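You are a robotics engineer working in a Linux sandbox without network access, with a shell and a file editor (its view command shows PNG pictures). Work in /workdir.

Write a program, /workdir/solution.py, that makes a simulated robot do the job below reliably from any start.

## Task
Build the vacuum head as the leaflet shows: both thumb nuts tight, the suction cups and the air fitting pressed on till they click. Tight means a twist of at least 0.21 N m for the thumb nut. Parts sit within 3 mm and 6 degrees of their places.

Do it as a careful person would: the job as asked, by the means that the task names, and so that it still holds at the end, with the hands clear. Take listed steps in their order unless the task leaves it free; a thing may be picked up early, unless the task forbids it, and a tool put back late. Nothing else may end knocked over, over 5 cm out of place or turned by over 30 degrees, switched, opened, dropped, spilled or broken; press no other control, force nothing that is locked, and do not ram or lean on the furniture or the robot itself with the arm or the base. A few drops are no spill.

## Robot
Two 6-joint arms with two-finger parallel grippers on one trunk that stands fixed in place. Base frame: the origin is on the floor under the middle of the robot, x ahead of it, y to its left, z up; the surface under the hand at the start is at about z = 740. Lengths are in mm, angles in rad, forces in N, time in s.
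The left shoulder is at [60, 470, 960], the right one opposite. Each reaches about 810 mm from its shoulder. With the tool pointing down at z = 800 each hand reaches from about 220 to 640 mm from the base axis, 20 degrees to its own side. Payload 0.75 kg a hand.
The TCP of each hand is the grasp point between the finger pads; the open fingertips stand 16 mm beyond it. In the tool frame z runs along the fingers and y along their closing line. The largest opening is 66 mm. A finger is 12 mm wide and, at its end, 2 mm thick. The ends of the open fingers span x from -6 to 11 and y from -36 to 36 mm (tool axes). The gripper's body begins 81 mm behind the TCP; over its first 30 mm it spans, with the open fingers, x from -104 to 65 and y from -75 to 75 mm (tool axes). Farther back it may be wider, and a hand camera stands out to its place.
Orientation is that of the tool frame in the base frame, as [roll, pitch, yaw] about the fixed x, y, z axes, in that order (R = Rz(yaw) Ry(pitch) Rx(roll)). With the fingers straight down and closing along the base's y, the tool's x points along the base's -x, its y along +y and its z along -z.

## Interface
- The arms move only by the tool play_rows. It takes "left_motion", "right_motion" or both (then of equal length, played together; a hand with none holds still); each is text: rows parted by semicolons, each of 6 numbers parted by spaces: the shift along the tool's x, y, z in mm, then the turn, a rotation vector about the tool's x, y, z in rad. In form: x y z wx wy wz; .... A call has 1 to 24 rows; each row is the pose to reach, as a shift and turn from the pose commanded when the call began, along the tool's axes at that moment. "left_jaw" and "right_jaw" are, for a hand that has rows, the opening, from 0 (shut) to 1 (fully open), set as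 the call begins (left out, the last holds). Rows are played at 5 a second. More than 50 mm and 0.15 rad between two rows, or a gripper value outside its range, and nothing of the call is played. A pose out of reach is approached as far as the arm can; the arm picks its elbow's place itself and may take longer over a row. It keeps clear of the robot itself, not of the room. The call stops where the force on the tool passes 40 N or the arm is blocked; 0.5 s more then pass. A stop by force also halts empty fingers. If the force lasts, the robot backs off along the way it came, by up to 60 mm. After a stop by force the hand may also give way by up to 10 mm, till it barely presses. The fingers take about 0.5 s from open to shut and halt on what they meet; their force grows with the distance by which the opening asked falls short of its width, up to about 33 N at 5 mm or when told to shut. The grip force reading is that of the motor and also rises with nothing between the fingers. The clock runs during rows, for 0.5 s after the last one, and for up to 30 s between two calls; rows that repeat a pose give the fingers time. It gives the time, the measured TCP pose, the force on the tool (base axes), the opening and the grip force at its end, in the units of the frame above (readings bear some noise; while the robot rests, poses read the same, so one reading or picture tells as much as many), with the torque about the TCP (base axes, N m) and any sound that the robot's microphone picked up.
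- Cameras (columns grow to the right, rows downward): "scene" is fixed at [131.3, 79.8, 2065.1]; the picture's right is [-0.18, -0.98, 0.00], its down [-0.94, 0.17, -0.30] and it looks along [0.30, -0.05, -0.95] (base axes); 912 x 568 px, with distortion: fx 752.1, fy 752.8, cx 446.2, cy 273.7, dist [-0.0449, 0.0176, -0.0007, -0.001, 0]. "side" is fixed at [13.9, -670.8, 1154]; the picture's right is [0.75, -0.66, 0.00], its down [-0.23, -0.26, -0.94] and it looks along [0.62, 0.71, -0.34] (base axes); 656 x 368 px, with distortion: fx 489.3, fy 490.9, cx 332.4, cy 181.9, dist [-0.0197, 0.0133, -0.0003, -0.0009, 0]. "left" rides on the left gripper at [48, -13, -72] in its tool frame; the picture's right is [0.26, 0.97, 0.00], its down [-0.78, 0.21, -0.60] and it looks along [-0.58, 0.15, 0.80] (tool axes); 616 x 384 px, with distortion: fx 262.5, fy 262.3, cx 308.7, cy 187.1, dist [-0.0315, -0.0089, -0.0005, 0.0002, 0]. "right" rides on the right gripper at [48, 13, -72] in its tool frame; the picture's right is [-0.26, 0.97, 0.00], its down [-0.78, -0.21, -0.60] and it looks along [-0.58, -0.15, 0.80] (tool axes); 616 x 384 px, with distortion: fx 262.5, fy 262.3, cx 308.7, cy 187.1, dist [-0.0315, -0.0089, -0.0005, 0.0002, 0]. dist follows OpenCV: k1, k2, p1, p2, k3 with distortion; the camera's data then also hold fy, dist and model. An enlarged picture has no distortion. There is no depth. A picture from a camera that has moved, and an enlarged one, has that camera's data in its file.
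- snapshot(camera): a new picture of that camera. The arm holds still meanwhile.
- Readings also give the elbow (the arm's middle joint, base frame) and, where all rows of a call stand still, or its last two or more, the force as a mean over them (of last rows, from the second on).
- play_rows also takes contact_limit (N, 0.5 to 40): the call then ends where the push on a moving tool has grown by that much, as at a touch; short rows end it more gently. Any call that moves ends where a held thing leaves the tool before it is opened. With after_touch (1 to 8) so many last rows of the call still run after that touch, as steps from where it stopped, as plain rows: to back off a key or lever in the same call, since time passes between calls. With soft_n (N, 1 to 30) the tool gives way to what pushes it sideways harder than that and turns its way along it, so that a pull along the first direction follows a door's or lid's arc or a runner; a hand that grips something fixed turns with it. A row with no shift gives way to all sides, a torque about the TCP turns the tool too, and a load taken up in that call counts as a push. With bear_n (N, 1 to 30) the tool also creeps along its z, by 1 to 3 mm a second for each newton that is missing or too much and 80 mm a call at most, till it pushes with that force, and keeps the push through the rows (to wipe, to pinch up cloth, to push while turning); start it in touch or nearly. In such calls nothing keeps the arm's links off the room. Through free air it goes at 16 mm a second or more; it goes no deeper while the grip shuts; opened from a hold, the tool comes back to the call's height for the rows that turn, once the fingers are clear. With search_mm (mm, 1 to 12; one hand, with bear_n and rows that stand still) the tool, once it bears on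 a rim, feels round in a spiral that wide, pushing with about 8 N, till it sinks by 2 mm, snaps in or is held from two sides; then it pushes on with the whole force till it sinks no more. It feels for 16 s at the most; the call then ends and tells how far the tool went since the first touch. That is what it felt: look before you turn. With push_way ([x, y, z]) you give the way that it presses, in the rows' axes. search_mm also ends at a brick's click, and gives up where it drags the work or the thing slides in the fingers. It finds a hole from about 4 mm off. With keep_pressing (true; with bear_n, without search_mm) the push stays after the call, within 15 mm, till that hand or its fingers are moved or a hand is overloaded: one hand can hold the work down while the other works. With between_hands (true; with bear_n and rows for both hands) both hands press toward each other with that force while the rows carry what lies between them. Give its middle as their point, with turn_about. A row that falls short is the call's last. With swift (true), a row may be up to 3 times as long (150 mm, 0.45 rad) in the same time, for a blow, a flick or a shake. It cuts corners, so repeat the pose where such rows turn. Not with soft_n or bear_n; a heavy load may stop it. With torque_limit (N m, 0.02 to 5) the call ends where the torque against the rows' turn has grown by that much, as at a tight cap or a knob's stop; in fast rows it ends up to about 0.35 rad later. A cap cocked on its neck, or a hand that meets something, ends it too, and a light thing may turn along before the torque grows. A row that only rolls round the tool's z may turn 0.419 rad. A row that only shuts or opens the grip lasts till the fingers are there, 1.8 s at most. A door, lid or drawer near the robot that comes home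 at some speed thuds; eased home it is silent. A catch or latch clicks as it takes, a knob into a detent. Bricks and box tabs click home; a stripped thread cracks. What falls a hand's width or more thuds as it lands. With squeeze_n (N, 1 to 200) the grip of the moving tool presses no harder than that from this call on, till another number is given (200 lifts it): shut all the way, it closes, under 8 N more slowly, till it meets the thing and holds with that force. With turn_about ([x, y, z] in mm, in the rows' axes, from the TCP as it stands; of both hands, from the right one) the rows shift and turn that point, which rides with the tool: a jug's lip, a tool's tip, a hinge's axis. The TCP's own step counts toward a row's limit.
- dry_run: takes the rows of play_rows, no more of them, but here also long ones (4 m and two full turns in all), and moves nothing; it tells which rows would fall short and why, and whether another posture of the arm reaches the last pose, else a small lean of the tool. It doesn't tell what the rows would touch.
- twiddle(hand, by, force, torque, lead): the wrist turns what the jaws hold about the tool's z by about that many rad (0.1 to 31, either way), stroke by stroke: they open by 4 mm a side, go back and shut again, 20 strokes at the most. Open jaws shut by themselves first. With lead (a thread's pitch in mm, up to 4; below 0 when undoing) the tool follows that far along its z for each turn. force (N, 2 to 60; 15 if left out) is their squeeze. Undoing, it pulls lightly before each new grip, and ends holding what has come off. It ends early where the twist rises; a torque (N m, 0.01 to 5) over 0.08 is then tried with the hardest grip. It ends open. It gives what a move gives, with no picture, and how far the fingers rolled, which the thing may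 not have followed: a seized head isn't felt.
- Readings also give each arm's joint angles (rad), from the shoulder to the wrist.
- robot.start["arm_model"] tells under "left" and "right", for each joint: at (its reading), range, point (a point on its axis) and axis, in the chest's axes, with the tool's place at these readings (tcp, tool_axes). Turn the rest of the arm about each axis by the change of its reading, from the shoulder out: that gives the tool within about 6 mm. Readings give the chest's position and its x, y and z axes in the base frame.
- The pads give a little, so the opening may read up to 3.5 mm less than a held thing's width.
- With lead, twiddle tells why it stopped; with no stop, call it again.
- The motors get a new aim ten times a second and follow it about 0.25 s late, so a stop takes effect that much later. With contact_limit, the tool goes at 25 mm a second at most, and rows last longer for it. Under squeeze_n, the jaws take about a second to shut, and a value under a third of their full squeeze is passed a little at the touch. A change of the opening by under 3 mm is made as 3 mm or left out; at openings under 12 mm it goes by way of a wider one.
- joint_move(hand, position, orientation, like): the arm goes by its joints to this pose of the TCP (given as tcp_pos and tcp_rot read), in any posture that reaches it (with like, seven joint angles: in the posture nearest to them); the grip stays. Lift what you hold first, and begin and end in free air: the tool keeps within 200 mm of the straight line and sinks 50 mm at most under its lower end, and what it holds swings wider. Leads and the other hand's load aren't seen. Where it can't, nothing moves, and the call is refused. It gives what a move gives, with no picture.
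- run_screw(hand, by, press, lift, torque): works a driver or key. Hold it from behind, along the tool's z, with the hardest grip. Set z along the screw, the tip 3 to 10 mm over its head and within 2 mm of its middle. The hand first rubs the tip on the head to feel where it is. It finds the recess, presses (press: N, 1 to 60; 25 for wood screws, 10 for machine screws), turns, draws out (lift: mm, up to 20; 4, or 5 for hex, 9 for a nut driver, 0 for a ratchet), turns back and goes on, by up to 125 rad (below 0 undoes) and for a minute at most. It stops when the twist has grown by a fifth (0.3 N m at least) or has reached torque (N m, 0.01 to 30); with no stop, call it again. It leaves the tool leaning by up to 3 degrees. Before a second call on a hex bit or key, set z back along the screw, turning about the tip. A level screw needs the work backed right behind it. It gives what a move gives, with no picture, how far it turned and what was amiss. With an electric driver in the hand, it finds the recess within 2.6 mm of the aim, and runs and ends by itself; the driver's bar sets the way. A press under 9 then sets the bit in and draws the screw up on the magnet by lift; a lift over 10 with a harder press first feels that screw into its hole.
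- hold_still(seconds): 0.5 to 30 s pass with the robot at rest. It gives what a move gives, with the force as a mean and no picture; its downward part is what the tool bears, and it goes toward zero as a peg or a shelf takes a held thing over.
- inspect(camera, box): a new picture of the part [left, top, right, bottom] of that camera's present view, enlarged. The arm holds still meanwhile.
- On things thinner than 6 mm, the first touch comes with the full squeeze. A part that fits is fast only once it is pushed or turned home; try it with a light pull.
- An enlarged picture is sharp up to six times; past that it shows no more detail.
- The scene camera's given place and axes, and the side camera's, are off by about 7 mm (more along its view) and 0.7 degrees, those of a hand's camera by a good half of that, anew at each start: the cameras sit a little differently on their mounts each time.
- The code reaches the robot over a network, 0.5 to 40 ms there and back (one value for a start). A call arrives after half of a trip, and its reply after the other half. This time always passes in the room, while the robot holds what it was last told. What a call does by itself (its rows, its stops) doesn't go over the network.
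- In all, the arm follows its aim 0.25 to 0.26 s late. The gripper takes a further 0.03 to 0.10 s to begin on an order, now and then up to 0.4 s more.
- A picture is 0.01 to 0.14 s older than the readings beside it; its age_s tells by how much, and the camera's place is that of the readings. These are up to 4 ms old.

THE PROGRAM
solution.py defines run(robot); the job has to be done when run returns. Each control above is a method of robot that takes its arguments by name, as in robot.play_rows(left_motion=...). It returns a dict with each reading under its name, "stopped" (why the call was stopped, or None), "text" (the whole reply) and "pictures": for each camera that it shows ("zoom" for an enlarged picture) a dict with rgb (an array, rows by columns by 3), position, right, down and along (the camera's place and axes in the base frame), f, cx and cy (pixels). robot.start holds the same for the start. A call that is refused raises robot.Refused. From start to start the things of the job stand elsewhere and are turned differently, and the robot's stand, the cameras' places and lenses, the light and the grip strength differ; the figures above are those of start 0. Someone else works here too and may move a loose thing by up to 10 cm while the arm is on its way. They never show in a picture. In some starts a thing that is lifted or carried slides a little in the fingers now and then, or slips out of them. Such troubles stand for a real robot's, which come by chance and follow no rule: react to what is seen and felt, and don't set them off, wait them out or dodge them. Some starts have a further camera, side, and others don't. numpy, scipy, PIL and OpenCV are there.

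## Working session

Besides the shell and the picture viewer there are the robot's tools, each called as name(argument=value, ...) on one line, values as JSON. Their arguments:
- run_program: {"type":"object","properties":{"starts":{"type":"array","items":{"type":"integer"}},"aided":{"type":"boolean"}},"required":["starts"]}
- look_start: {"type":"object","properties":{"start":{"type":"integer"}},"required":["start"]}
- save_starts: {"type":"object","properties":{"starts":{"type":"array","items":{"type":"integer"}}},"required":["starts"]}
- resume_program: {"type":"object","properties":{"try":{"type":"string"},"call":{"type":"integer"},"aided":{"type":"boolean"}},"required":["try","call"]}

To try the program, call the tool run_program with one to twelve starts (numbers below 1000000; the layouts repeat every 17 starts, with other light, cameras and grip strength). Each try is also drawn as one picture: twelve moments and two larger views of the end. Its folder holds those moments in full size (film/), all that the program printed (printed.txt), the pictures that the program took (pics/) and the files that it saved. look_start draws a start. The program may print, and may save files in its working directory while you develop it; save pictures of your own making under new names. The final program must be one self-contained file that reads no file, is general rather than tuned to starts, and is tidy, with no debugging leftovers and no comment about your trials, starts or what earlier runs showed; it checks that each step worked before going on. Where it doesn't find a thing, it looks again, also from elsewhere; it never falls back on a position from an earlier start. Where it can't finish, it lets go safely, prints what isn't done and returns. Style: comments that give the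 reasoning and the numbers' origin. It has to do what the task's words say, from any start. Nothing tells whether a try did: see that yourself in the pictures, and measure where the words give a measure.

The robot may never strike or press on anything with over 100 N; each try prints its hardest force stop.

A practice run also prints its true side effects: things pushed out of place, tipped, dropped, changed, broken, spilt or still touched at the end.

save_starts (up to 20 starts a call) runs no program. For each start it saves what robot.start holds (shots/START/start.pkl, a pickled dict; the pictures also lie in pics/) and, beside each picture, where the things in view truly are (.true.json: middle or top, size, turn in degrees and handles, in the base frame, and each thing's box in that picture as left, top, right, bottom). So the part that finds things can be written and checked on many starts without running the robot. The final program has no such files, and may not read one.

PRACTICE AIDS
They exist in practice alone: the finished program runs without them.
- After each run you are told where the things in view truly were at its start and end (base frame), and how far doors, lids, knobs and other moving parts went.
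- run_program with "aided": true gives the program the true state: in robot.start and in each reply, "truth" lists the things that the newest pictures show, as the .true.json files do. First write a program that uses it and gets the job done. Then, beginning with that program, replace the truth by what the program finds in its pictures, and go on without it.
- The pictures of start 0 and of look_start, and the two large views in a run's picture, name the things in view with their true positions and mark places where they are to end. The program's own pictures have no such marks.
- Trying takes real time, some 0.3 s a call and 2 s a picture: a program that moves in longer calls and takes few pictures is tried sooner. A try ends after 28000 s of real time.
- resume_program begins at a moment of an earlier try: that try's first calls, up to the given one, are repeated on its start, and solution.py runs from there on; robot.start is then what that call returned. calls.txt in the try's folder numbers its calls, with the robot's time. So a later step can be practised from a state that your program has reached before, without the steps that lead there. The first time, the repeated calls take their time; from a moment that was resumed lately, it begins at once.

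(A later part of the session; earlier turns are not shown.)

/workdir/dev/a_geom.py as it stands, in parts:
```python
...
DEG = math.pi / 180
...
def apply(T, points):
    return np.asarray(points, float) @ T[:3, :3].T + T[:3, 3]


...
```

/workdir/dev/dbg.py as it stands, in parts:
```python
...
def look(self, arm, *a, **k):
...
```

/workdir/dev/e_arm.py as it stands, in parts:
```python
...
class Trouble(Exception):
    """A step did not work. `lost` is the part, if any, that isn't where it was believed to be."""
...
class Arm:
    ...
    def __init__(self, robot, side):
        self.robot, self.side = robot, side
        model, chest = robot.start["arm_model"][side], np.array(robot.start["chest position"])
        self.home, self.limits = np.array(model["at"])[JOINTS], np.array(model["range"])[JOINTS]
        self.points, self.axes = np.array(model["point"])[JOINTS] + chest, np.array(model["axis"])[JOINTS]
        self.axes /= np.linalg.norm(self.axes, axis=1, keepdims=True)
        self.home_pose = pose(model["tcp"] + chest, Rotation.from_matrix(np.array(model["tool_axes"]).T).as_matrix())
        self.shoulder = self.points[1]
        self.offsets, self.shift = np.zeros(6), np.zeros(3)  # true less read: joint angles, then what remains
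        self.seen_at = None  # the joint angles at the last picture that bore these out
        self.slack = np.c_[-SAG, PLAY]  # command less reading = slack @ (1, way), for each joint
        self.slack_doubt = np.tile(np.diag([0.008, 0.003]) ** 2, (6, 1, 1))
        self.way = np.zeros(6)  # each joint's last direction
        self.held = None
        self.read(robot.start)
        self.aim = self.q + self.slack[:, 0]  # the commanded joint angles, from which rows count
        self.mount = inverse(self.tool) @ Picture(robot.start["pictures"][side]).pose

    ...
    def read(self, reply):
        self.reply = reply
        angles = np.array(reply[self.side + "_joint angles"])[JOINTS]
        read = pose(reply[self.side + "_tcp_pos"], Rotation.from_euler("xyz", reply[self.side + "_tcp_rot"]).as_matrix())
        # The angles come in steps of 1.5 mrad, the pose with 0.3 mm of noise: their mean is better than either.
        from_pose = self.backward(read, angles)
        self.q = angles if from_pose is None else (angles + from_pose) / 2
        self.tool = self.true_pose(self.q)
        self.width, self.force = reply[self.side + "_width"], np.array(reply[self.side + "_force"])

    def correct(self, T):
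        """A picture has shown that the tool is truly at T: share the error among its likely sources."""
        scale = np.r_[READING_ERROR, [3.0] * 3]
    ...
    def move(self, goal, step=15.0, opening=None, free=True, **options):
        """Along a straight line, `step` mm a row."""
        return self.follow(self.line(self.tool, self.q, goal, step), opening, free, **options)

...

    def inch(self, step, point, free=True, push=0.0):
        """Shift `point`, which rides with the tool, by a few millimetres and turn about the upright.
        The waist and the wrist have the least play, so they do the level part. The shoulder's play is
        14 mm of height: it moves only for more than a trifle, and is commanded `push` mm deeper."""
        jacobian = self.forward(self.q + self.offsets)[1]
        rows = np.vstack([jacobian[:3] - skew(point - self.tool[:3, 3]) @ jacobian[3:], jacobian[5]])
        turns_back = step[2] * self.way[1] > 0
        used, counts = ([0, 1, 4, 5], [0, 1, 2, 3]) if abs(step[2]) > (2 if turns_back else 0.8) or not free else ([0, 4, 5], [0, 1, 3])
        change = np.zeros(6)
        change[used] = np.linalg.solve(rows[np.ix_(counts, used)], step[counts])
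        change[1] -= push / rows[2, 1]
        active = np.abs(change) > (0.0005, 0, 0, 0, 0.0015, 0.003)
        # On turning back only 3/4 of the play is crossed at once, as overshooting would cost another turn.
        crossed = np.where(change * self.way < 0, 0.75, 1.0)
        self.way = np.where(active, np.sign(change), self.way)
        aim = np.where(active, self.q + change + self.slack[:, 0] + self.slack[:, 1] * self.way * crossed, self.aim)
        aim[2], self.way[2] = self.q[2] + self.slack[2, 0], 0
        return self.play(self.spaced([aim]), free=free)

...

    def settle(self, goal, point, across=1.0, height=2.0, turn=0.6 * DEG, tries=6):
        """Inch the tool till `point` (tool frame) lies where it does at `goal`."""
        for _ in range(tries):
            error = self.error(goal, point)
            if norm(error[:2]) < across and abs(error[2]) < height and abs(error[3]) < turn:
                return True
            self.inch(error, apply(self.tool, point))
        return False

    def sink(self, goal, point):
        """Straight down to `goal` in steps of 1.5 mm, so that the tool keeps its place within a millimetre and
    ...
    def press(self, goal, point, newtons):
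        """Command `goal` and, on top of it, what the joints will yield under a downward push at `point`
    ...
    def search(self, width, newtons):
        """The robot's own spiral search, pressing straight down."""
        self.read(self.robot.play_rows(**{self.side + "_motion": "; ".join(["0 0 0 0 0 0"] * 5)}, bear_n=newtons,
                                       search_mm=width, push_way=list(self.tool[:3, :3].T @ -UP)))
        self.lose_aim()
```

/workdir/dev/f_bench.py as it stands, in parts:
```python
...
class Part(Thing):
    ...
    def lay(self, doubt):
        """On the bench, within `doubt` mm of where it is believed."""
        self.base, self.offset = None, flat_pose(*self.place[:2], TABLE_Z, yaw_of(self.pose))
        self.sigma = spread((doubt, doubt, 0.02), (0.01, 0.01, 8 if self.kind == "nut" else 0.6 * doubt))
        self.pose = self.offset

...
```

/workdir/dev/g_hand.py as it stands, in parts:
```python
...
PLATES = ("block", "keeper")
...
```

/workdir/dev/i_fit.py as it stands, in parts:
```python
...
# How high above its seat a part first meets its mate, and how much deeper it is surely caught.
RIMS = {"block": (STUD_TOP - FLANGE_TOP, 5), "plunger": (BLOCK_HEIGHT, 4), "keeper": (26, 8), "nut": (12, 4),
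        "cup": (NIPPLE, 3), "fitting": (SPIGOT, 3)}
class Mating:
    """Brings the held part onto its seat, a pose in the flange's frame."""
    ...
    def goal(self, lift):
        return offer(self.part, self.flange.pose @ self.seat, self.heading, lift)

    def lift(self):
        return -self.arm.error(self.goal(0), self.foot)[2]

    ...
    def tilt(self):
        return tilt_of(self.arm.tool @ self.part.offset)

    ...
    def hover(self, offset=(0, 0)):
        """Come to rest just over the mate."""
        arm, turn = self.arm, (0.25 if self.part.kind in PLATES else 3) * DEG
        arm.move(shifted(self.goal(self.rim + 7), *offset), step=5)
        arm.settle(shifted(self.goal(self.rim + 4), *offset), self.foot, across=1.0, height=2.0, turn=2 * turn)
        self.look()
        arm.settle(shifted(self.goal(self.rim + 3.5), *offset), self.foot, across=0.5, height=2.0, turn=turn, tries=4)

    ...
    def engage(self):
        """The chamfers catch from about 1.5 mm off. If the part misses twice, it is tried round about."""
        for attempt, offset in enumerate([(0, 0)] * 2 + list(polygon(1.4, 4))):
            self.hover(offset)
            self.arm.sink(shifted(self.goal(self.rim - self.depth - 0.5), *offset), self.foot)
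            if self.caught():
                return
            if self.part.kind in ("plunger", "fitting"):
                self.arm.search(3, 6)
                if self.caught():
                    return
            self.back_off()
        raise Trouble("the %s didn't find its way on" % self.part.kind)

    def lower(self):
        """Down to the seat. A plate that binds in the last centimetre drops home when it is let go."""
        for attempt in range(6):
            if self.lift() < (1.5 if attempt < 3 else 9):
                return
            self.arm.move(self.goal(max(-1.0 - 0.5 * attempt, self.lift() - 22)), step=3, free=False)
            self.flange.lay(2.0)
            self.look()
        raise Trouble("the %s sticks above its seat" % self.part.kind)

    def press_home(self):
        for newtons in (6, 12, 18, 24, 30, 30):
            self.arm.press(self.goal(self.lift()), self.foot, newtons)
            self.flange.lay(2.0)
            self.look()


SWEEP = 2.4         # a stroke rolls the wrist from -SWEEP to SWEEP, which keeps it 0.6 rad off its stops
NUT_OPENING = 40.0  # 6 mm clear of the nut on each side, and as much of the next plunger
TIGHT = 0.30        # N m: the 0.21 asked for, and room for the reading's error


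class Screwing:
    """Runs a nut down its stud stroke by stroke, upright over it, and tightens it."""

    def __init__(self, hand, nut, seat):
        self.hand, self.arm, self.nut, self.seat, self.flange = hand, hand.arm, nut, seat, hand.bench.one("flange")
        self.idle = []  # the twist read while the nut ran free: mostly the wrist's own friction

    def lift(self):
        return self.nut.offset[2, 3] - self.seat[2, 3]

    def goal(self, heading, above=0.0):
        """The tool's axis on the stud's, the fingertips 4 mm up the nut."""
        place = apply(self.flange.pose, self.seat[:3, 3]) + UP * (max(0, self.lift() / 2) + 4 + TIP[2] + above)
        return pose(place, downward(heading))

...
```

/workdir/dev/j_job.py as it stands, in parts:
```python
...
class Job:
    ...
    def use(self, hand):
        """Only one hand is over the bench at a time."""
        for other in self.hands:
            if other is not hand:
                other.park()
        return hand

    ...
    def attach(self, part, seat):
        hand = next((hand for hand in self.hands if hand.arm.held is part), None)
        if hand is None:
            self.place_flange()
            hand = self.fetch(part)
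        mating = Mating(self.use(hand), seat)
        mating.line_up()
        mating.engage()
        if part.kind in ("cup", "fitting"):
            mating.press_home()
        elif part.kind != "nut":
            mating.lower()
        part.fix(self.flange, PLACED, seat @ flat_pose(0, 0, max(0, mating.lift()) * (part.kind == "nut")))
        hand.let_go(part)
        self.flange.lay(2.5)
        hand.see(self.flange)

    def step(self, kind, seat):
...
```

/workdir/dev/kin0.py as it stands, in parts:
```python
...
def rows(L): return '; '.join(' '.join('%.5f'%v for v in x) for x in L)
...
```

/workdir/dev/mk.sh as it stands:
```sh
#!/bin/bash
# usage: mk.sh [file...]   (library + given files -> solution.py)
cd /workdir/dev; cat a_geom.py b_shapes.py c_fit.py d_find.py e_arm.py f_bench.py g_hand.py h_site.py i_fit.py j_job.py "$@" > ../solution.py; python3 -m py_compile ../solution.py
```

run_program(starts=[3], aided=true)

```text
start 3: the program ran to its end; ended at 1125 s after 1005 calls; force stops 0; side effects: none; picture: runs/023_start3/film.png
truly, at the start (base frame, mm): flange plate middle [527.0, 24.0, 769.0], turned -85.0 degrees; guide block middle [433.0, 260.0, 752.0], turned -53.0 degrees; keeper plate middle [601.0, 280.0, 745.0], turned -92.0 degrees; brass plunger middle [574.0, -234.0, 773.0], turned -91.0 degrees; brass plunger middle [573.0, -276.0, 773.0], turned -91.0 degrees; brass plunger middle [573.0, -318.0, 773.0], turned -91.0 degrees; suction cup middle [486.0, -144.0, 751.0], turned -119.0 degrees; suction cup middle [425.0, -279.0, 751.0], turned -53.0 degrees; suction cup middle [474.0, -228.0, 751.0], turned -73.0 degrees; thumb nut middle [359.0, -89.0, 748.0], turned -53.0 degrees; thumb nut middle [368.0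, -192.0, 748.0], turned -105.0 degrees; air fitting middle [572.0, -360.0, 766.0], turned -91.0 degrees; plunger holder middle [573.0, -297.0, 750.0], turned -91.0 degrees
truly, at the end (base frame, mm): flange plate middle [357.0, -34.0, 769.0], turned -49.0 degrees; guide block middle [357.0, -35.0, 764.0], turned -49.0 degrees; keeper plate middle [357.0, -35.0, 781.0], turned 131.0 degrees; brass plunger middle [378.0, -59.0, 781.0], turned -50.0 degrees; brass plunger middle [357.0, -35.0, 781.0], turned -106.0 degrees; brass plunger middle [336.0, -10.0, 781.0], turned -118.0 degrees; suction cup middle [378.0, -59.0, 814.0], turned -24.0 degrees; suction cup middle [336.0, -10.0, 814.0], turned -38.0 degrees; suction cup middle [357.0, -35.0, 814.0], turned 30.0 degrees; thumb nut middle [409.0, -93.0, 794.0], turned -114.0 degrees; thumb nut middle [306.0, 24.0, 794.0], turned -44.0 degrees; air fitting middle [326.0, -62.0, 772.0], turned -47.0 degrees
d [ 6.85 -0.36 33.85] [-8.94  0.21]
  L204 r t=1092 0.3s  corr [-0.  -0.  -0.3] [-0.1 -0.  -0. ] fl0.8/1077 bl1.0/304 ke0.9/122 pl1.0/25 fi0.8/289 held [ 6.76 -0.08 33.34] [-8.38  0.16]
  L205 r t=1094 0.3s  corr [-0.   0.   0.2] [0.  0.1 0. ] fl0.8/1079 bl1.0/273 ke0.9/137 fi0.9/298 held [ 6.57 -0.31 33.35] [-8.07  0.55]
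   hover: t 1098 lift 11.9 (rim 12) err [ 0.5  0.5 -0. ] tilt 0.7 F [0.1 0.1 0.4] w 14.6
  L206 r t=1099 0.3s  corr [ 0.   0.  -0.1] [0.  0.1 0. ] fl0.8/959 bl1.0/210 ke0.9/92 fi0.9/276 held [ 6.9  -0.03 33.17] [-8.47  0.12]
   seen: t 1099 lift 8.5 (rim 12) err [ 0.1 -0.2 -0. ] tilt 0.2 F [-1.2 -1.3  0.8] w 14.6
   caught True: t 1099 lift 8.5 (rim 12) err [ 0.1 -0.2 -0. ] tilt 0.2 F [-1.2 -1.3  0.8] w 14.6
   press 6 F [2.9 5.  3.1]
  L207 r t=1101 0.2s  corr [0.  0.  0.2] [0.1 0.1 0. ] fl0.8/911 bl1.0/173 ke1.0/90 fi0.9/278 held [ 6.87 -0.01 33.18] [-8.41  0.09]
   seen: t 1101 lift 5.7 (rim 12) err [ 0.2  0.5 -0.1] tilt 0.1 F [2.9 5.  3.1] w 14.6
   press 12 F [ 0.2  2.5 11.8]
  L208 r t=1102 0.2s  corr [ 0.   0.1 -0.2] [ 0. -0. -0.] fl0.8/778 bl1.0/130 ke1.0/60 fi0.9/274 held [ 6.53 -0.05 33.57] [-8.08  0.1 ]
   seen: t 1102 lift 0.8 (rim 12) err [0.2 0.3 0. ] tilt 0.1 F [ 0.2  2.5 11.8] w 14.6
   press 18 F [ 2.1  3.2 20. ]
  L209 r t=1104 0.2s  corr [-0.  0.  0.] [-0. -0.  0.] fl0.8/786 bl1.0/131 ke1.0/61 fi0.9/273 held [ 6.49 -0.05 33.59] [-8.01  0.08]
   seen: t 1104 lift 0.7 (rim 12) err [0.1 0.2 0. ] tilt 0.1 F [ 2.1  3.2 20. ] w 14.6
   press 24 F [ 2.4  5.2 23.1]
  L210 r t=1106 0.2s  corr [-0.  0. -0.] [0. 0. 0.] fl0.8/772 bl1.0/131 ke1.0/61 fi0.9/265 held [ 6.36 -0.14 33.72] [-7.93  0.21]
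   seen: t 1106 lift 0.5 (rim 12) err [-0.   0.2 -0. ] tilt 0.2 F [ 2.4  5.2 23.1] w 14.6
  TEXT heard: snap
   press 30 F [ 3.8  7.2 23.8]
  L211 r t=1108 0.2s  corr [ 0. -0.  0.] [-0.1 -0.  -0. ] fl0.8/733 bl1.0/125 ke1.0/49 fi0.8/222 held [ 5.54 -0.12 33.26] [-6.65  0.19]
   seen: t 1108 lift -0.4 (rim 12) err [-0.4 -0.4  0. ] tilt 1.2 F [ 3.8  7.2 23.8] w 14.6
   press 30 F [ 2.9  7.1 22.9]
  L212 r t=1110 0.7s  corr [0. 0. 0.] [-0.1 -0.  -0. ] fl0.7/678 bl0.9/118 ke1.0/41 fi0.3/80 held [ 5.54 -0.12 33.26] [-6.65  0.19]
   seen: t 1110 lift -1.7 (rim 12) err [ 0.1  0.4 -0.1] tilt 0.5 F [ 2.9  7.1 22.9] w 14.6
  L213 r t=1116 0.2s  corr [ 0.1 -0.1 -0.1] [ 0.2 -0.1 -0. ] fl0.9/977 bl1.0/204 ke0.9/158 nu0.7/32 cu0.9/54 cu0.9/135 pl0.9/12 fi0.7/67 
   attached fitting at [  0.19 -40.88  14.33] support 0.71/67; flange [358.39 -33.76] -48.5
```

```bash
cd /workdir && grep -v "^  L" runs/023_start3/printed.txt | cut -c1-130 > /tmp/p.txt; awk '/== cup/{f=1} /== fitting/{f=0} f' /tmp/p.txt | cut -c1-100; echo; awk '/== nut/{f=0; exit} {print}' /tmp/p.txt | grep -v seen | cut -c1-100
```

```text
== cup [-32.   0.  62.] t=914
   gripped cup by right w 13.5 lean 8
   heading -15
   hover: t 942 lift 11.8 (rim 8) err [-0.2  0.1  0.1] tilt 0.3 F [-0.2 -0.4  1.8] w 20.4
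   seen: t 946 lift 3.9 (rim 8) err [ 0.7 -0.6  0. ] tilt 0.4 F [-0.9 -2.6  0.7] w 20.4
   caught True: t 946 lift 3.9 (rim 8) err [ 0.7 -0.6  0. ] tilt 0.4 F [-0.9 -2.6  0.7] w 20.4
   press 6 F [ 0.9 -0.8 10. ]
   seen: t 948 lift 0.8 (rim 8) err [1.4 0.1 0.1] tilt 0.4 F [ 0.9 -0.8 10. ] w 20.4
   press 12 F [ 1.9 -0.2 14.8]
   seen: t 950 lift 0.5 (rim 8) err [ 1.7 -0.1  0.3] tilt 0.6 F [ 1.9 -0.2 14.8] w 20.4
  TEXT heard: snap
   press 18 F [ 1.9 -0.2 17.9]
   seen: t 952 lift -0.3 (rim 8) err [0.7 0.7 0.5] tilt 0.5 F [ 1.9 -0.2 17.9] w 20.4
   press 24 F [ 3.5  2.1 21.8]
   seen: t 954 lift -0.4 (rim 8) err [1.  0.9 0.6] tilt 0.8 F [ 3.5  2.1 21.8] w 20.4
   press 30 F [ 1.4  0.6 27. ]
   seen: t 956 lift -0.3 (rim 8) err [1.2 1.2 0.9] tilt 1.6 F [ 1.4  0.6 27. ] w 20.4
   press 30 F [-0.2 -3.2 27.2]
   seen: t 958 lift -0.3 (rim 8) err [1.2 0.7 0.8] tilt 1.1 F [-0.2 -3.2 27.2] w 20.4
   attached cup at [-32.4    0.15  61.62] support 0.87/88; flange [358.31 -32.  ] -49.1
== cup [ 0.  0. 62.] t=964
   gripped cup by right w 11.8 lean 8
   heading 75
   hover: t 994 lift 11.8 (rim 8) err [-0.3 -0.2  0.2] tilt 0.8 F [ 0.6 -0.5  0.5] w 18.5
   seen: t 998 lift 1.7 (rim 8) err [ 1.2  1.3 -0.1] tilt 1.0 F [-1.6 -1.5  1.1] w 18.5
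   caught True: t 998 lift 1.7 (rim 8) err [ 1.2  1.3 -0.1] tilt 1.0 F [-1.6 -1.5  1.1] w 18.5
   press 6 F [ 0.3  1.5 11.3]
   seen: t 1000 lift 1.1 (rim 8) err [-0.   0.4 -0.4] tilt 0.5 F [ 0.3  1.5 11.3] w 18.5
  TEXT heard: snap
   press 12 F [-1.3  2.3 14.1]
   seen: t 1002 lift 0.2 (rim 8) err [ 0.6  1.2 -0.5] tilt 0.3 F [-1.3  2.3 14.1] w 18.5
   press 18 F [ 0.   3.6 22. ]
   seen: t 1003 lift 0.1 (rim 8) err [ 0.7  1.1 -0.9] tilt 0.3 F [ 0.   3.6 22. ] w 18.5
   press 24 F [-2.3  0.3 25.6]
   seen: t 1005 lift 0.1 (rim 8) err [ 1.   0.9 -1.4] tilt 0.6 F [-2.3  0.3 25.6] w 18.3
   press 30 F [-1.5  3.2 31. ]
   seen: t 1007 lift 0.2 (rim 8) err [ 0.8  1.3 -1.2] tilt 0.7 F [-1.5  3.2 31. ] w 18.3
   press 30 F [-2.6  1.4 29. ]
   seen: t 1009 lift 0.2 (rim 8) err [ 0.8  1.3 -1. ] tilt 0.7 F [-2.6  1.4 29. ] w 18.2
   attached cup at [ 0.16 -0.21 62.23] support 0.94/78; flange [358.73 -31.54] -49.0
== cup [32.  0. 62.] t=1015
   gripped cup by right w 13.3 lean 7
   heading 75
   hover: t 1047 lift 10.2 (rim 8) err [1.2 0.6 0. ] tilt 0.3 F [-2.  -3.5 -0.1] w 20.0
   seen: t 1050 lift 2.3 (rim 8) err [-0.1 -0.4  0.2] tilt 0.3 F [-2.5 -3.3  0.7] w 20.0
   caught True: t 1050 lift 2.3 (rim 8) err [-0.1 -0.4  0.2] tilt 0.3 F [-2.5 -3.3  0.7] w 20.0
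   press 6 F [-0.2  2.8 11.1]
   seen: t 1052 lift 1.1 (rim 8) err [-0.7  0.1 -0.2] tilt 0.4 F [-0.2  2.8 11.1] w 20.0
  TEXT heard: snap
   press 12 F [-1.1  0.9 14.4]
   seen: t 1053 lift 0.2 (rim 8) err [ 0.6  1.  -0.7] tilt 0.4 F [-1.1  0.9 14.4] w 20.0
   press 18 F [ 0.6  2.8 21.8]
   seen: t 1055 lift 0.1 (rim 8) err [ 1.   0.9 -1. ] tilt 0.5 F [ 0.6  2.8 21.8] w 20.0
   press 24 F [-0.5  2.9 26.9]
   seen: t 1057 lift 0.1 (rim 8) err [ 0.6  1.3 -1.1] tilt 0.6 F [-0.5  2.9 26.9] w 20.0
   press 30 F [-0.5  1.4 31.9]
   seen: t 1059 lift 0.1 (rim 8) err [ 0.7  1.3 -1.2] tilt 0.8 F [-0.5  1.4 31.9] w 20.0
   press 30 F [ 0.3  0.4 29.2]
   seen: t 1061 lift 0.2 (rim 8) err [ 0.7  1.3 -0.8] tilt 1.0 F [ 0.3  0.4 29.2] w 20.0
   attached cup at [32.16  0.01 62.37] support 0.88/63; flange [359.49 -31.92] -49.1

== block [ 0.  0. 12.] t=51
   gripped flange by left w 21.8 lean 13
   dragged to [340.   0.] -35
   find_again flange True [348.   0.] -42
   gripped block by left w 43.6 lean 8
   heading 0
   hover: t 133 lift 49.3 (rim 46) err [0.1 0.5 0.2] tilt 0.3 F [-0.9  3.6 -1.3] w 43.6
   caught True: t 139 lift 38.5 (rim 46) err [0.1 0.2 0.3] tilt 0.7 F [-1.2  2.1 -1.9] w 43.6
Trying again: the block sticks above its seat
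   heading 0
   hover: t 166 lift 49.3 (rim 46) err [-0.1  0.5  0. ] tilt 0.8 F [-2.   2.2 -1.8] w 43.6
   caught False: t 175 lift 43.8 (rim 46) err [-0.2  1.   0.1] tilt 1.8 F [-2.1  4.7 -0.1] w 43.6
   hover: t 180 lift 49.5 (rim 46) err [ 0.4  0.  -0.1] tilt 0.4 F [ 0.   0.9 -1. ] w 43.6
   caught True: t 184 lift 37.9 (rim 46) err [ 0.  -0.7 -0.1] tilt 1.0 F [-0.6  2.3 -1.5] w 43.6
   lower: t 189 lift 0.3 (rim 46) err [ 0.  -0.8  0. ] tilt 0.2 F [-0.8  1.6  2.4] w 43.6
   attached block at [-0.3   0.52 11.69] support 0.99/383; flange [361.04 -21.77] -42.7
== plunger [32.  0. 12.] t=193
   gripped plunger by right w 10.7 lean 12
   heading 0
   hover: t 234 lift 25.4 (rim 24) err [1.2 2.5 0.1] tilt 0.1 F [-1.5  0.8 -1.1] w 10.7
   caught True: t 236 lift 17.4 (rim 24) err [ 0.8  0.  -0. ] tilt 0.9 F [ 0.2 -0.8  0.2] w 10.7
   lower: t 239 lift -0.6 (rim 24) err [0.3 0.2 0.1] tilt 0.6 F [-0.4 -1.4  4.1] w 10.7
   attached plunger at [31.76  0.02 11.61] support 0.93/77; flange [361.38 -22.14] -42.7
== plunger [ 0.  0. 12.] t=244
   gripped plunger by right w 10.5 lean 13
   heading -60
   hover: t 272 lift 24.8 (rim 24) err [ 1.   1.  -0.2] tilt 0.4 F [0.9 1.8 0. ] w 10.7
   caught True: t 274 lift 19.1 (rim 24) err [0.6 1.  0.2] tilt 1.5 F [-1.3 -1.8  0.2] w 10.7
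   lower: t 277 lift -0.2 (rim 24) err [0.4 1.  0.2] tilt 0.2 F [-0.4 -0.6  5.7] w 10.7
   attached plunger at [ 0.24 -0.3  11.57] support 0.88/74; flange [361.98 -22.  ] -43.0
== plunger [-32.   0.  12.] t=281
   gripped plunger by right w 10.5 lean 12
   heading -60
   hover: t 307 lift 28.0 (rim 24) err [-0.2  0.2  0. ] tilt 0.1 F [-0.4 -1.8  0.3] w 10.5
   caught True: t 312 lift 17.6 (rim 24) err [ 0.5  0.9 -0.1] tilt 1.3 F [-0.8 -2.3  1.7] w 10.5
   lower: t 315 lift -0.2 (rim 24) err [0.3 0.4 0.1] tilt 0.6 F [ 0.2 -0.1  2. ] w 10.5
   attached plunger at [-31.95  -0.09  11.51] support 0.94/78; flange [362.01 -22.  ] -43.1
== keeper [ 0.  0. 36.] t=319
   gripped keeper by left w 29.4 lean 4
   heading 0
   hover: t 363 lift 30.7 (rim 26) err [0.3 0.2 0.1] tilt 0.2 F [ 0.2 -0.8 -2.6] w 29.4
   caught True: t 377 lift 18.5 (rim 26) err [-0.4  0.6  0.1] tilt 0.8 F [-2.7  2.5  0.1] w 29.4
   lower: t 383 lift 6.5 (rim 26) err [ 0.   0.9 -0. ] tilt 0.5 F [-4.1  6.2 12.1] w 29.4
   attached keeper at [-0.37 -0.15 36.5 ] support 0.99/424; flange [362.01 -21.95] -42.6
```

```bash
cd /workdir && sed -n '/caught True: t 139/,/Trying again/p' runs/023_start3/printed.txt | cut -c1-140;  sed -n '/caught True: t 377/,/attached keeper/p' runs/023_start3/printed.txt | cut -c1-160; awk '/== nut/{f=1} /== cup/{f=0} f' /tmp/p.txt | grep -v "centre 2.0" | cut -c1-112 | head -75
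```

```text
   caught True: t 139 lift 38.5 (rim 46) err [0.1 0.2 0.3] tilt 0.7 F [-1.2  2.1 -1.9] w 43.6
  L14 l t=142 0.2s  corr [-0.   0.1  0.1] [0.  0.1 0. ] fl0.9/423 bl1.0/598 held [ 6.    0.07 26.13] [-8.34 -0.16]
   seen: t 142 lift 30.2 (rim 46) err [-0.2  1.1  0.1] tilt 0.3 F [-6.1  9.2 16.4] w 43.6
  L15 l t=144 0.6s  corr [-0.1  0.1 -0.1] [ 0. -0. -0.] fl1.0/430 bl1.0/611 held [ 6.56  0.09 25.87] [-10.04  -0.27]
   seen: t 144 lift 30.2 (rim 46) err [-0.1  1.2  0.1] tilt 0.4 F [-3.9  8.3 20.9] w 43.6
  L16 l t=147 0.6s  corr [-0.1  0.1  0.1] [-0. -0. -0.] fl1.0/426 bl1.0/626 held [ 7.16  0.11 25.57] [-11.98  -0.36]
   seen: t 147 lift 30.2 (rim 46) err [-0.1  1.2  0.1] tilt 0.5 F [-3.7  6.6 20.1] w 43.6
  L17 l t=150 0.5s  corr [-0.1  0.  -0.1] [ 0. -0.  0.] fl0.9/402 bl1.0/631 nu1.0/28 held [ 7.69  0.12 25.27] [-13.74  -0.4 ]
   seen: t 150 lift 30.2 (rim 46) err [-0.   1.2 -0.1] tilt 0.5 F [-4.8  7.9 21. ] w 43.6
  L18 l t=153 0.4s  corr [-0.  -0.1  0. ] [-0.  0.  0.] fl1.0/400 bl1.0/640 nu0.8/43 held [ 8.12  0.14 25.03] [-15.18  -0.45]
   seen: t 153 lift 30.2 (rim 46) err [ 0.   1.2 -0.2] tilt 0.6 F [-6.  10.  20.2] w 43.6
  L19 l t=156 0.5s  corr [-0.1  0.8  0.1] [ 0.1 -0.   0. ] fl0.9/384 bl1.0/652 nu0.9/60 held [ 8.65  0.13 24.7 ] [-16.9   -0.46]
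   seen: t 156 lift 30.1 (rim 46) err [ 0.   1.2 -0.2] tilt 0.6 F [-4.8  8.3 20.4] w 43.6
Trying again: the block sticks above its seat
   caught True: t 377 lift 18.5 (rim 26) err [-0.4  0.6  0.1] tilt 0.8 F [-2.7  2.5  0.1] w 29.4
  L64 l t=380 0.3s  corr [-0.1  0.1  0.1] [-0.  -0.1 -0. ] fl0.9/931 bl1.0/78 ke0.9/427 nu0.8/18 pl0.9/124 pl0.9/134 held [ 4.31 -0.37 15.94] [-5.19  2.33]
   seen: t 380 lift 7.0 (rim 26) err [-0.   0.7 -0. ] tilt 0.6 F [-4.8  4.9  4.8] w 29.4
  L65 l t=381 0.6s  corr [-0.1 -0.  -0.2] [-0.1 -0.  -0. ] fl0.9/997 bl1.0/130 ke0.9/476 nu0.8/21 pl0.9/127 pl0.9/140 held [ 4.29 -0.37 16.14] [-5.54  2.3 ]
   seen: t 381 lift 6.5 (rim 26) err [-0.   0.8 -0. ] tilt 0.5 F [-3.9  6.1 12.8] w 29.4
  L66 l t=383 0.6s  corr [-0. -0.  0.] [-0. -0. -0.] fl0.9/1024 bl1.0/170 ke0.9/505 nu0.7/18 pl0.9/124 pl0.8/136 held [ 4.31 -0.37 16.16] [-5.57  2.31]
   seen: t 383 lift 6.5 (rim 26) err [ 0.   0.9 -0. ] tilt 0.5 F [-4.1  6.2 12.1] w 29.4
   lower: t 383 lift 6.5 (rim 26) err [ 0.   0.9 -0. ] tilt 0.5 F [-4.1  6.2 12.1] w 29.4
  L67 l t=388 0.2s  corr [0.5 0.3 0.2] [-0.   0.1  0. ] fl0.9/1112 bl1.0/215 ke1.0/424 ho0.9/105 nu0.8/34 cu1.0/68 pl0.9/44 pl0.7/40 pl0.8/46 
   attached keeper at [-0.37 -0.15 36.5 ] support 0.99/424; flange [362.01 -21.95] -42.6
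== nut [-78.   0.  46.] t=388
   gripped nut by right w 26.1 lean 0
   heading 0
   hover: t 426 lift 15.7 (rim 12) err [0.1 0.3 0.1] tilt 0.8 F [ 0.3 -1.1 -1.5] w 26.1
   caught False: t 428 lift 14.4 (rim 12) err [-0.9 -1.7  0.1] tilt 2.0 F [ 0.  -0.9  0.3] w 26.1
   hover: t 436 lift 14.7 (rim 12) err [-0.8 -0.7  0.2] tilt 0.2 F [ 0.7  1.7 -0.1] w 26.1
   seen: t 441 lift 10.2 (rim 12) err [-0.3  0.3  0. ] tilt 0.6 F [-2.  -4.8  2.8] w 26.1
   caught False: t 441 lift 10.2 (rim 12) err [-0.3  0.3  0. ] tilt 0.6 F [-2.  -4.8  2.8] w 26.1
   hover: t 446 lift 16.8 (rim 12) err [-1.6  0.1  0.1] tilt 0.3 F [0.4 0.7 1.2] w 26.1
   seen: t 450 lift 7.5 (rim 12) err [-1.2 -0.5  0.1] tilt 0.3 F [-0.3 -1.2  1.8] w 26.1
   caught True: t 450 lift 7.5 (rim 12) err [-1.2 -0.5  0.1] tilt 0.3 F [-0.3 -1.2  1.8] w 26.1
   attached nut at [-77.9    0.16  53.92] support 0.83/114; flange [361.65 -22.26] -42.1
   centre 0.9 nut [-77.84   0.29  53.06] yaw 8 err [-0.8  0.   1.2 -1.   0.2] flange [362.92 -21.58] -41.9
   roll 4.80 True q6 2.400 lag 0.006 twist -0.01 w 25.0 F [-0.7 -0.8 -1.7]
   centre 0.9 nut [-77.84   0.28  53.54] yaw 3 err [-0.   0.2 -0.8  0.1 -0.8] flange [363.06 -21.71] -41.5
   roll 4.80 True q6 2.392 lag 0.007 twist 0.07 w 25.0 F [0.3 1.8 0.8]
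   centre 0.9 nut [-77.81   0.3   52.68] yaw 1 err [-0.1 -0.8 -1.2 -0.1 -0.6] flange [362.98 -21.76] -41.5
   roll 4.80 True q6 2.391 lag 0.008 twist 0.04 w 25.0 F [-1.8 -2.7  1.2]
   centre 0.9 nut [-77.84   0.28  51.71] yaw 1 err [-0.4  0.  -0.2 -0.1 -0.8] flange [363.1  -21.46] -41.9
   roll 4.80 True q6 2.392 lag 0.006 twist 0.08 w 25.0 F [-2.2 -0.7 -0.1]
   centre 0.9 nut [-77.87   0.22  50.72] yaw 1 err [ 0.1 -0.6  1.  -0.2 -0.6] flange [363.28 -21.22] -42.1
   roll 4.79 True q6 2.382 lag 0.014 twist 0.09 w 25.1 F [-1.1 -0.9 -0.1]
   centre 0.9 nut [-77.88   0.25  49.81] yaw 2 err [-0.1 -0.3  0.4 -0.2 -0.6] flange [363.02 -21.28] -41.9
   roll 4.79 True q6 2.389 lag 0.008 twist 0.07 w 25.0 F [-1.2  0.7 -1.7]
   centre 0.9 nut [-77.82   0.27  48.97] yaw 2 err [-0.7 -0.2  0.2  0.3 -1.1] flange [363.18 -21.79] -41.3
   roll 4.79 True q6 2.401 lag 0.008 twist 0.05 w 25.0 F [2.6 3.8 3.8]
   centre 0.9 nut [-77.93   0.23  47.93] yaw 4 err [-0.3 -0.4 -1.5  0.5 -1.1] flange [363.3  -21.42] -41.6
   roll 4.80 True q6 2.392 lag 0.008 twist 0.06 w 25.0 F [ 1.   3.4 -0.2]
   centre 0.9 nut [-77.97   0.32  46.96] yaw 3 err [ 0.   0.7 -0.3  0.6 -0.1] flange [363.53 -21.58] -41.6
   roll 4.79 True q6 2.394 lag 0.007 twist 0.15 w 25.0 F [2.3 6.9 0. ]
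   centre 0.9 nut [-78.03   0.31  45.3 ] yaw 4 err [-0.3 -0.4 -0.   0.1 -0.4] flange [363.66 -21.5 ] -41.9
  STOP stopped in row 3 (right hand): the torque grew by the amount asked; the commanded pose is now the measure
   roll 4.81 False q6 -2.086 lag -0.001 twist -0.20 w 25.0 F [-1.4 -0.3 -0.7]
   roll 0.04 True q6 -2.081 lag 0.030 twist 0.15 w 25.0 F [-0.4 -1.8 -0.5]
   roll 0.04 True q6 -2.052 lag 0.036 twist 0.23 w 25.0 F [ 0.6 -2.8 -2.9]
   roll 0.04 True q6 -2.012 lag 0.031 twist 0.23 w 25.0 F [-1.9 -4.6 -3.7]
   roll 0.04 True q6 -1.975 lag 0.028 twist 0.26 w 25.0 F [0.6 2.2 4.7]
   roll 0.04 True q6 -1.945 lag 0.034 twist 0.29 w 25.0 F [2.  1.7 4.3]
   roll 0.04 True q6 -1.913 lag 0.037 twist 0.31 w 25.0 F [1.1 1.1 2.4]
   roll 0.04 True q6 -1.882 lag 0.040 twist 0.30 w 25.0 F [-0.6 -1.1  0.8]
   roll 0.04 True q6 -1.841 lag 0.035 twist 0.30 w 25.0 F [-0.9 -2.  -3.8]
   roll 0.04 True q6 -1.805 lag 0.034 twist 0.34 w 25.0 F [-0.2 -2.2 -2.9]
   roll 0.04 True q6 -1.772 lag 0.036 twist 0.37 w 25.0 F [ 0.8 -1.4 -1. ]
   roll 0.04 True q6 -1.739 lag 0.038 twist 0.37 w 25.0 F [-1.2 -3.2 -2.1]
   roll 0.04 True q6 -1.708 lag 0.042 twist 0.41 w 25.0 F [ 1.4 -0.3  2. ]
== nut [78.  0. 46.] t=610
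   gripped nut by right w 26.1 lean 0
   heading 0
   hover: t 640 lift 13.7 (rim 12) err [0.5 0.8 0. ] tilt 0.1 F [-1.1 -2.5 -0.2] w 26.1
   seen: t 644 lift 10.1 (rim 12) err [ 0.7 -0.5 -0.1] tilt 0.7 F [-0.7  1.3  9.5] w 26.1
   caught False: t 644 lift 10.1 (rim 12) err [ 0.7 -0.5 -0.1] tilt 0.7 F [-0.7  1.3  9.5] w 26.1
   hover: t 652 lift 13.5 (rim 12) err [2.6 2.7 0.2] tilt 1.0 F [ 0.8  1.6 -1.1] w 26.0
   seen: t 655 lift 10.2 (rim 12) err [ 0.  -0.3  0.1] tilt 0.6 F [-3.  -2.3  6.2] w 26.0
   caught False: t 655 lift 10.2 (rim 12) err [ 0.  -0.3  0.1] tilt 0.6 F [-3.  -2.3  6.2] w 26.0
   hover: t 667 lift 15.3 (rim 12) err [ 0.6 -0.3 -0.4] tilt 0.4 F [-1.1 -1.5  1.4] w 26.0
   seen: t 672 lift 9.9 (rim 12) err [-2.   0.4  0.2] tilt 0.4 F [0.8 0.3 6.8] w 26.0
   caught False: t 672 lift 9.9 (rim 12) err [-2.   0.4  0.2] tilt 0.4 F [0.8 0.3 6.8] w 26.0
   hover: t 681 lift 12.6 (rim 12) err [-0.8 -2.2 -0. ] tilt 0.4 F [0.5 0.7 0.1] w 26.0
   seen: t 684 lift 10.2 (rim 12) err [ 0.4 -1.  -0. ] tilt 0.2 F [-0.1 -0.9  8.6] w 26.0
   caught False: t 684 lift 10.2 (rim 12) err [ 0.4 -1.  -0. ] tilt 0.2 F [-0.1 -0.9  8.6] w 26.0
   hover: t 693 lift 14.5 (rim 12) err [ 0.5 -0.7  0.2] tilt 0.8 F [-0.7 -0.2  0.3] w 26.0
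   seen: t 698 lift 10.2 (rim 12) err [ 0.7 -0.2 -0.1] tilt 0.3 F [-1.9 -2.6  2.8] w 26.0
   caught False: t 698 lift 10.2 (rim 12) err [ 0.7 -0.2 -0.1] tilt 0.3 F [-1.9 -2.6  2.8] w 26.0
   hover: t 708 lift 16.0 (rim 12) err [-0.6  1.3  0.1] tilt 0.4 F [-0.5  0.   0. ] w 26.0
   seen: t 720 lift 10.2 (rim 12) err [-0.2  1.   0. ] tilt 0.3 F [0.9 0.6 5.3] w 26.0
   caught False: t 720 lift 10.2 (rim 12) err [-0.2  1.   0. ] tilt 0.3 F [0.9 0.6 5.3] w 26.0
Trying again: the nut didn't find its way on
   heading 0
   hover: t 736 lift 17.0 (rim 12) err [-0.4  0.   0. ] tilt 0.8 F [ 2.4  2.7 -1.7] w 25.9
   seen: t 741 lift 10.1 (rim 12) err [-0.1 -0.3 -0. ] tilt 0.5 F [-0.5 -2.2  7.6] w 25.9
   caught False: t 741 lift 10.1 (rim 12) err [-0.1 -0.3 -0. ] tilt 0.5 F [-0.5 -2.2  7.6] w 25.9
   hover: t 747 lift 15.7 (rim 12) err [ 0.4  0.  -0.2] tilt 0.2 F [-0.7 -0.4  0. ] w 25.9
   seen: t 752 lift 10.1 (rim 12) err [ 0.3 -0.2 -0.2] tilt 0.2 F [-0.8 -2.7 10.7] w 25.9
   caught False: t 752 lift 10.1 (rim 12) err [ 0.3 -0.2 -0.2] tilt 0.2 F [-0.8 -2.7 10.7] w 25.9
   hover: t 760 lift 15.6 (rim 12) err [-1.8 -0.9  0.1] tilt 0.3 F [-0.4  0.6 -0.9] w 25.9
```

```bash
cd /workdir && python3 - <<'E'
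s=open('dev/e_arm.py').read()
s=s.replace('''        self.held = None
        self.read(robot.start)''','''        self.held, self.clicks = None, 0
        self.read(robot.start)''')
s=s.replace('''        self.width, self.force = reply[self.side + "_width"], np.array(reply[self.side + "_force"])
''','''        self.width, self.force = reply[self.side + "_width"], np.array(reply[self.side + "_force"])
        self.clicks += any(line.startswith("heard") and ("snap" in line or "click" in line)
                           for line in reply.get("text", "").splitlines())
''')
s=s.replace("height=2.0, turn=0.6 * DEG, tries=6)","height=2.0, turn=0.6 * DEG, tries=7)")
open('dev/e_arm.py','w').write(s)
s=open('dev/i_fit.py').read()
s=s.replace('"nut": (12, 4),','"nut": (10.3, 2.2),')
s=s.replace("across=0.5, height=2.0, turn=turn, tries=4)","across=0.5, height=2.0, turn=turn)")
s=s.replace('''            if self.part.kind in ("plunger", "fitting"):
                self.arm.search(3, 6)''','''            if self.part.kind not in PLATES and abs(self.lift() - self.rim) < 2.5:
                self.arm.search(3, 5)''')
s=s.replace('''"""The chamfers catch from about 1.5 mm off. If the part misses twice, it is tried round about."""''','''"""Set the part on. A round part that misses feels for its mate; a plate would swivel in the fingers
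        and jam if it did, so it is set down anew, after two misses round about."""''')
a=s.index("    def lower(self)"); b=s.index("SWEEP = ")
s=s[:a]+'''    def lower(self):
        """Down to the seat, a centimetre at a time. A plate that is off centre catches on the studs
        where their thread ends: it is then lifted a little and centred again."""
        arm = self.arm
        for _ in range(14):
            if self.lift() < 1.2:
                return
            went = arm.sink(self.goal(max(-1.5, self.lift() - 11)), self.foot)
            self.flange.lay(2.0)
            self.look()
            if self.lift() > 1.2 and (not went or self.tilt() > 1.3 * DEG):
                arm.move(self.goal(self.lift() + (0 if went else 4)), step=3, free=False)
                self.look()
                arm.settle(self.goal(self.lift()), self.foot, across=0.4, turn=0.25 * DEG, tries=3, free=False)
        raise Trouble("the %s sticks above its seat" % self.part.kind)

    def press_home(self, clicks):
        """Press ever harder till there is one more click than `clicks`. Returns whether it came."""
        for newtons in (6, 12, 17, 22, 26, 30, 33):
            if self.arm.clicks > clicks:
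                break
            self.arm.press(self.goal(self.lift()), self.foot, newtons)
            self.flange.lay(2.0)
            self.look()
        return self.arm.clicks > clicks


'''+s[b:]
open('dev/i_fit.py','w').write(s)
s=open('dev/e_arm.py').read()
s=s.replace("turn=0.6 * DEG, tries=7)","turn=0.6 * DEG, tries=7, free=True)").replace("self.inch(error, apply(self.tool, point))","self.inch(error, apply(self.tool, point), free)")
s=s.replace("abs(step[2]) > (2 if turns_back else 0.8) or not free else","abs(step[2]) > (2 if turns_back else 0.8) or push is not None else").replace("free=True, push=0.0)","free=True, push=None)").replace("change[1] -= push / rows[2, 1]","change[1] -= (push or 0) / rows[2, 1]")
open('dev/e_arm.py','w').write(s)
s=open('dev/j_job.py').read()
s=s.replace('''        mating = Mating(self.use(hand), seat)
''','''        mating, clicks = Mating(self.use(hand), seat), hand.arm.clicks
''').replace("            mating.press_home()\n","""            if not mating.press_home(clicks):
                raise Trouble("the %s didn't click" % part.kind)
""")
open('dev/j_job.py','w').write(s)
E
dev/mk.sh dbg.py
cat > dev/sum.sh <<'E'
#!/bin/bash
# one-line-per-step summary of the last N runs
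cd /workdir; for d in $(ls -d runs/* | grep "^runs/$1"); do echo "## $d"; python3 - $d <<'P'
import sys,re
out=[];cur=None
for l in open(sys.argv[1]+'/printed.txt'):
    if l.startswith('=='): out.append('\n '*(l.split()[1] in('nut',) and 'nut' not in ''.join(out[-40:]))+' |'+l.split()[1][:2]+' ')
    elif 'caught' in l: out.append('+' if 'True' in l else '-')
    elif 'searched' in l: out.append('s')
    elif 'seen:' in l: out.append('.')
    elif 'roll 4' in l or 'roll 5' in l: out.append('r' if 'True' in l else 'R')
    elif 'roll 0.0' in l: last=l.split('twist')[1].split()[0]; out.append('T'+last) if not out[-1].startswith('T') else out.__setitem__(-1,'T'+last)
    elif 'press ' in l and l.strip().startswith('press'): n=l.split()[1]; out.append('p'+n)
    elif 'heard' in l: out.append('('+l.split('heard:')[1].strip()+')')
    elif 'dragged' in l: out.append('D')
    elif 'raked' in l: out.append('RAKE')
    elif 'put down' in l: out.append('PUT')
    elif 'STOP' in l and 'force on' in l: out.append('STOP')
    elif 'Trying again' in l or 'Not finished' in l or 'Error' in l: out.append('\n   ['+l.strip()+'] ')
t=''.join(out); t=re.sub(r'(p\d+\.)+(?=\(snap)','',t); print(t)
P
done
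E
chmod +x dev/sum.sh
```

```text
(no output)
```

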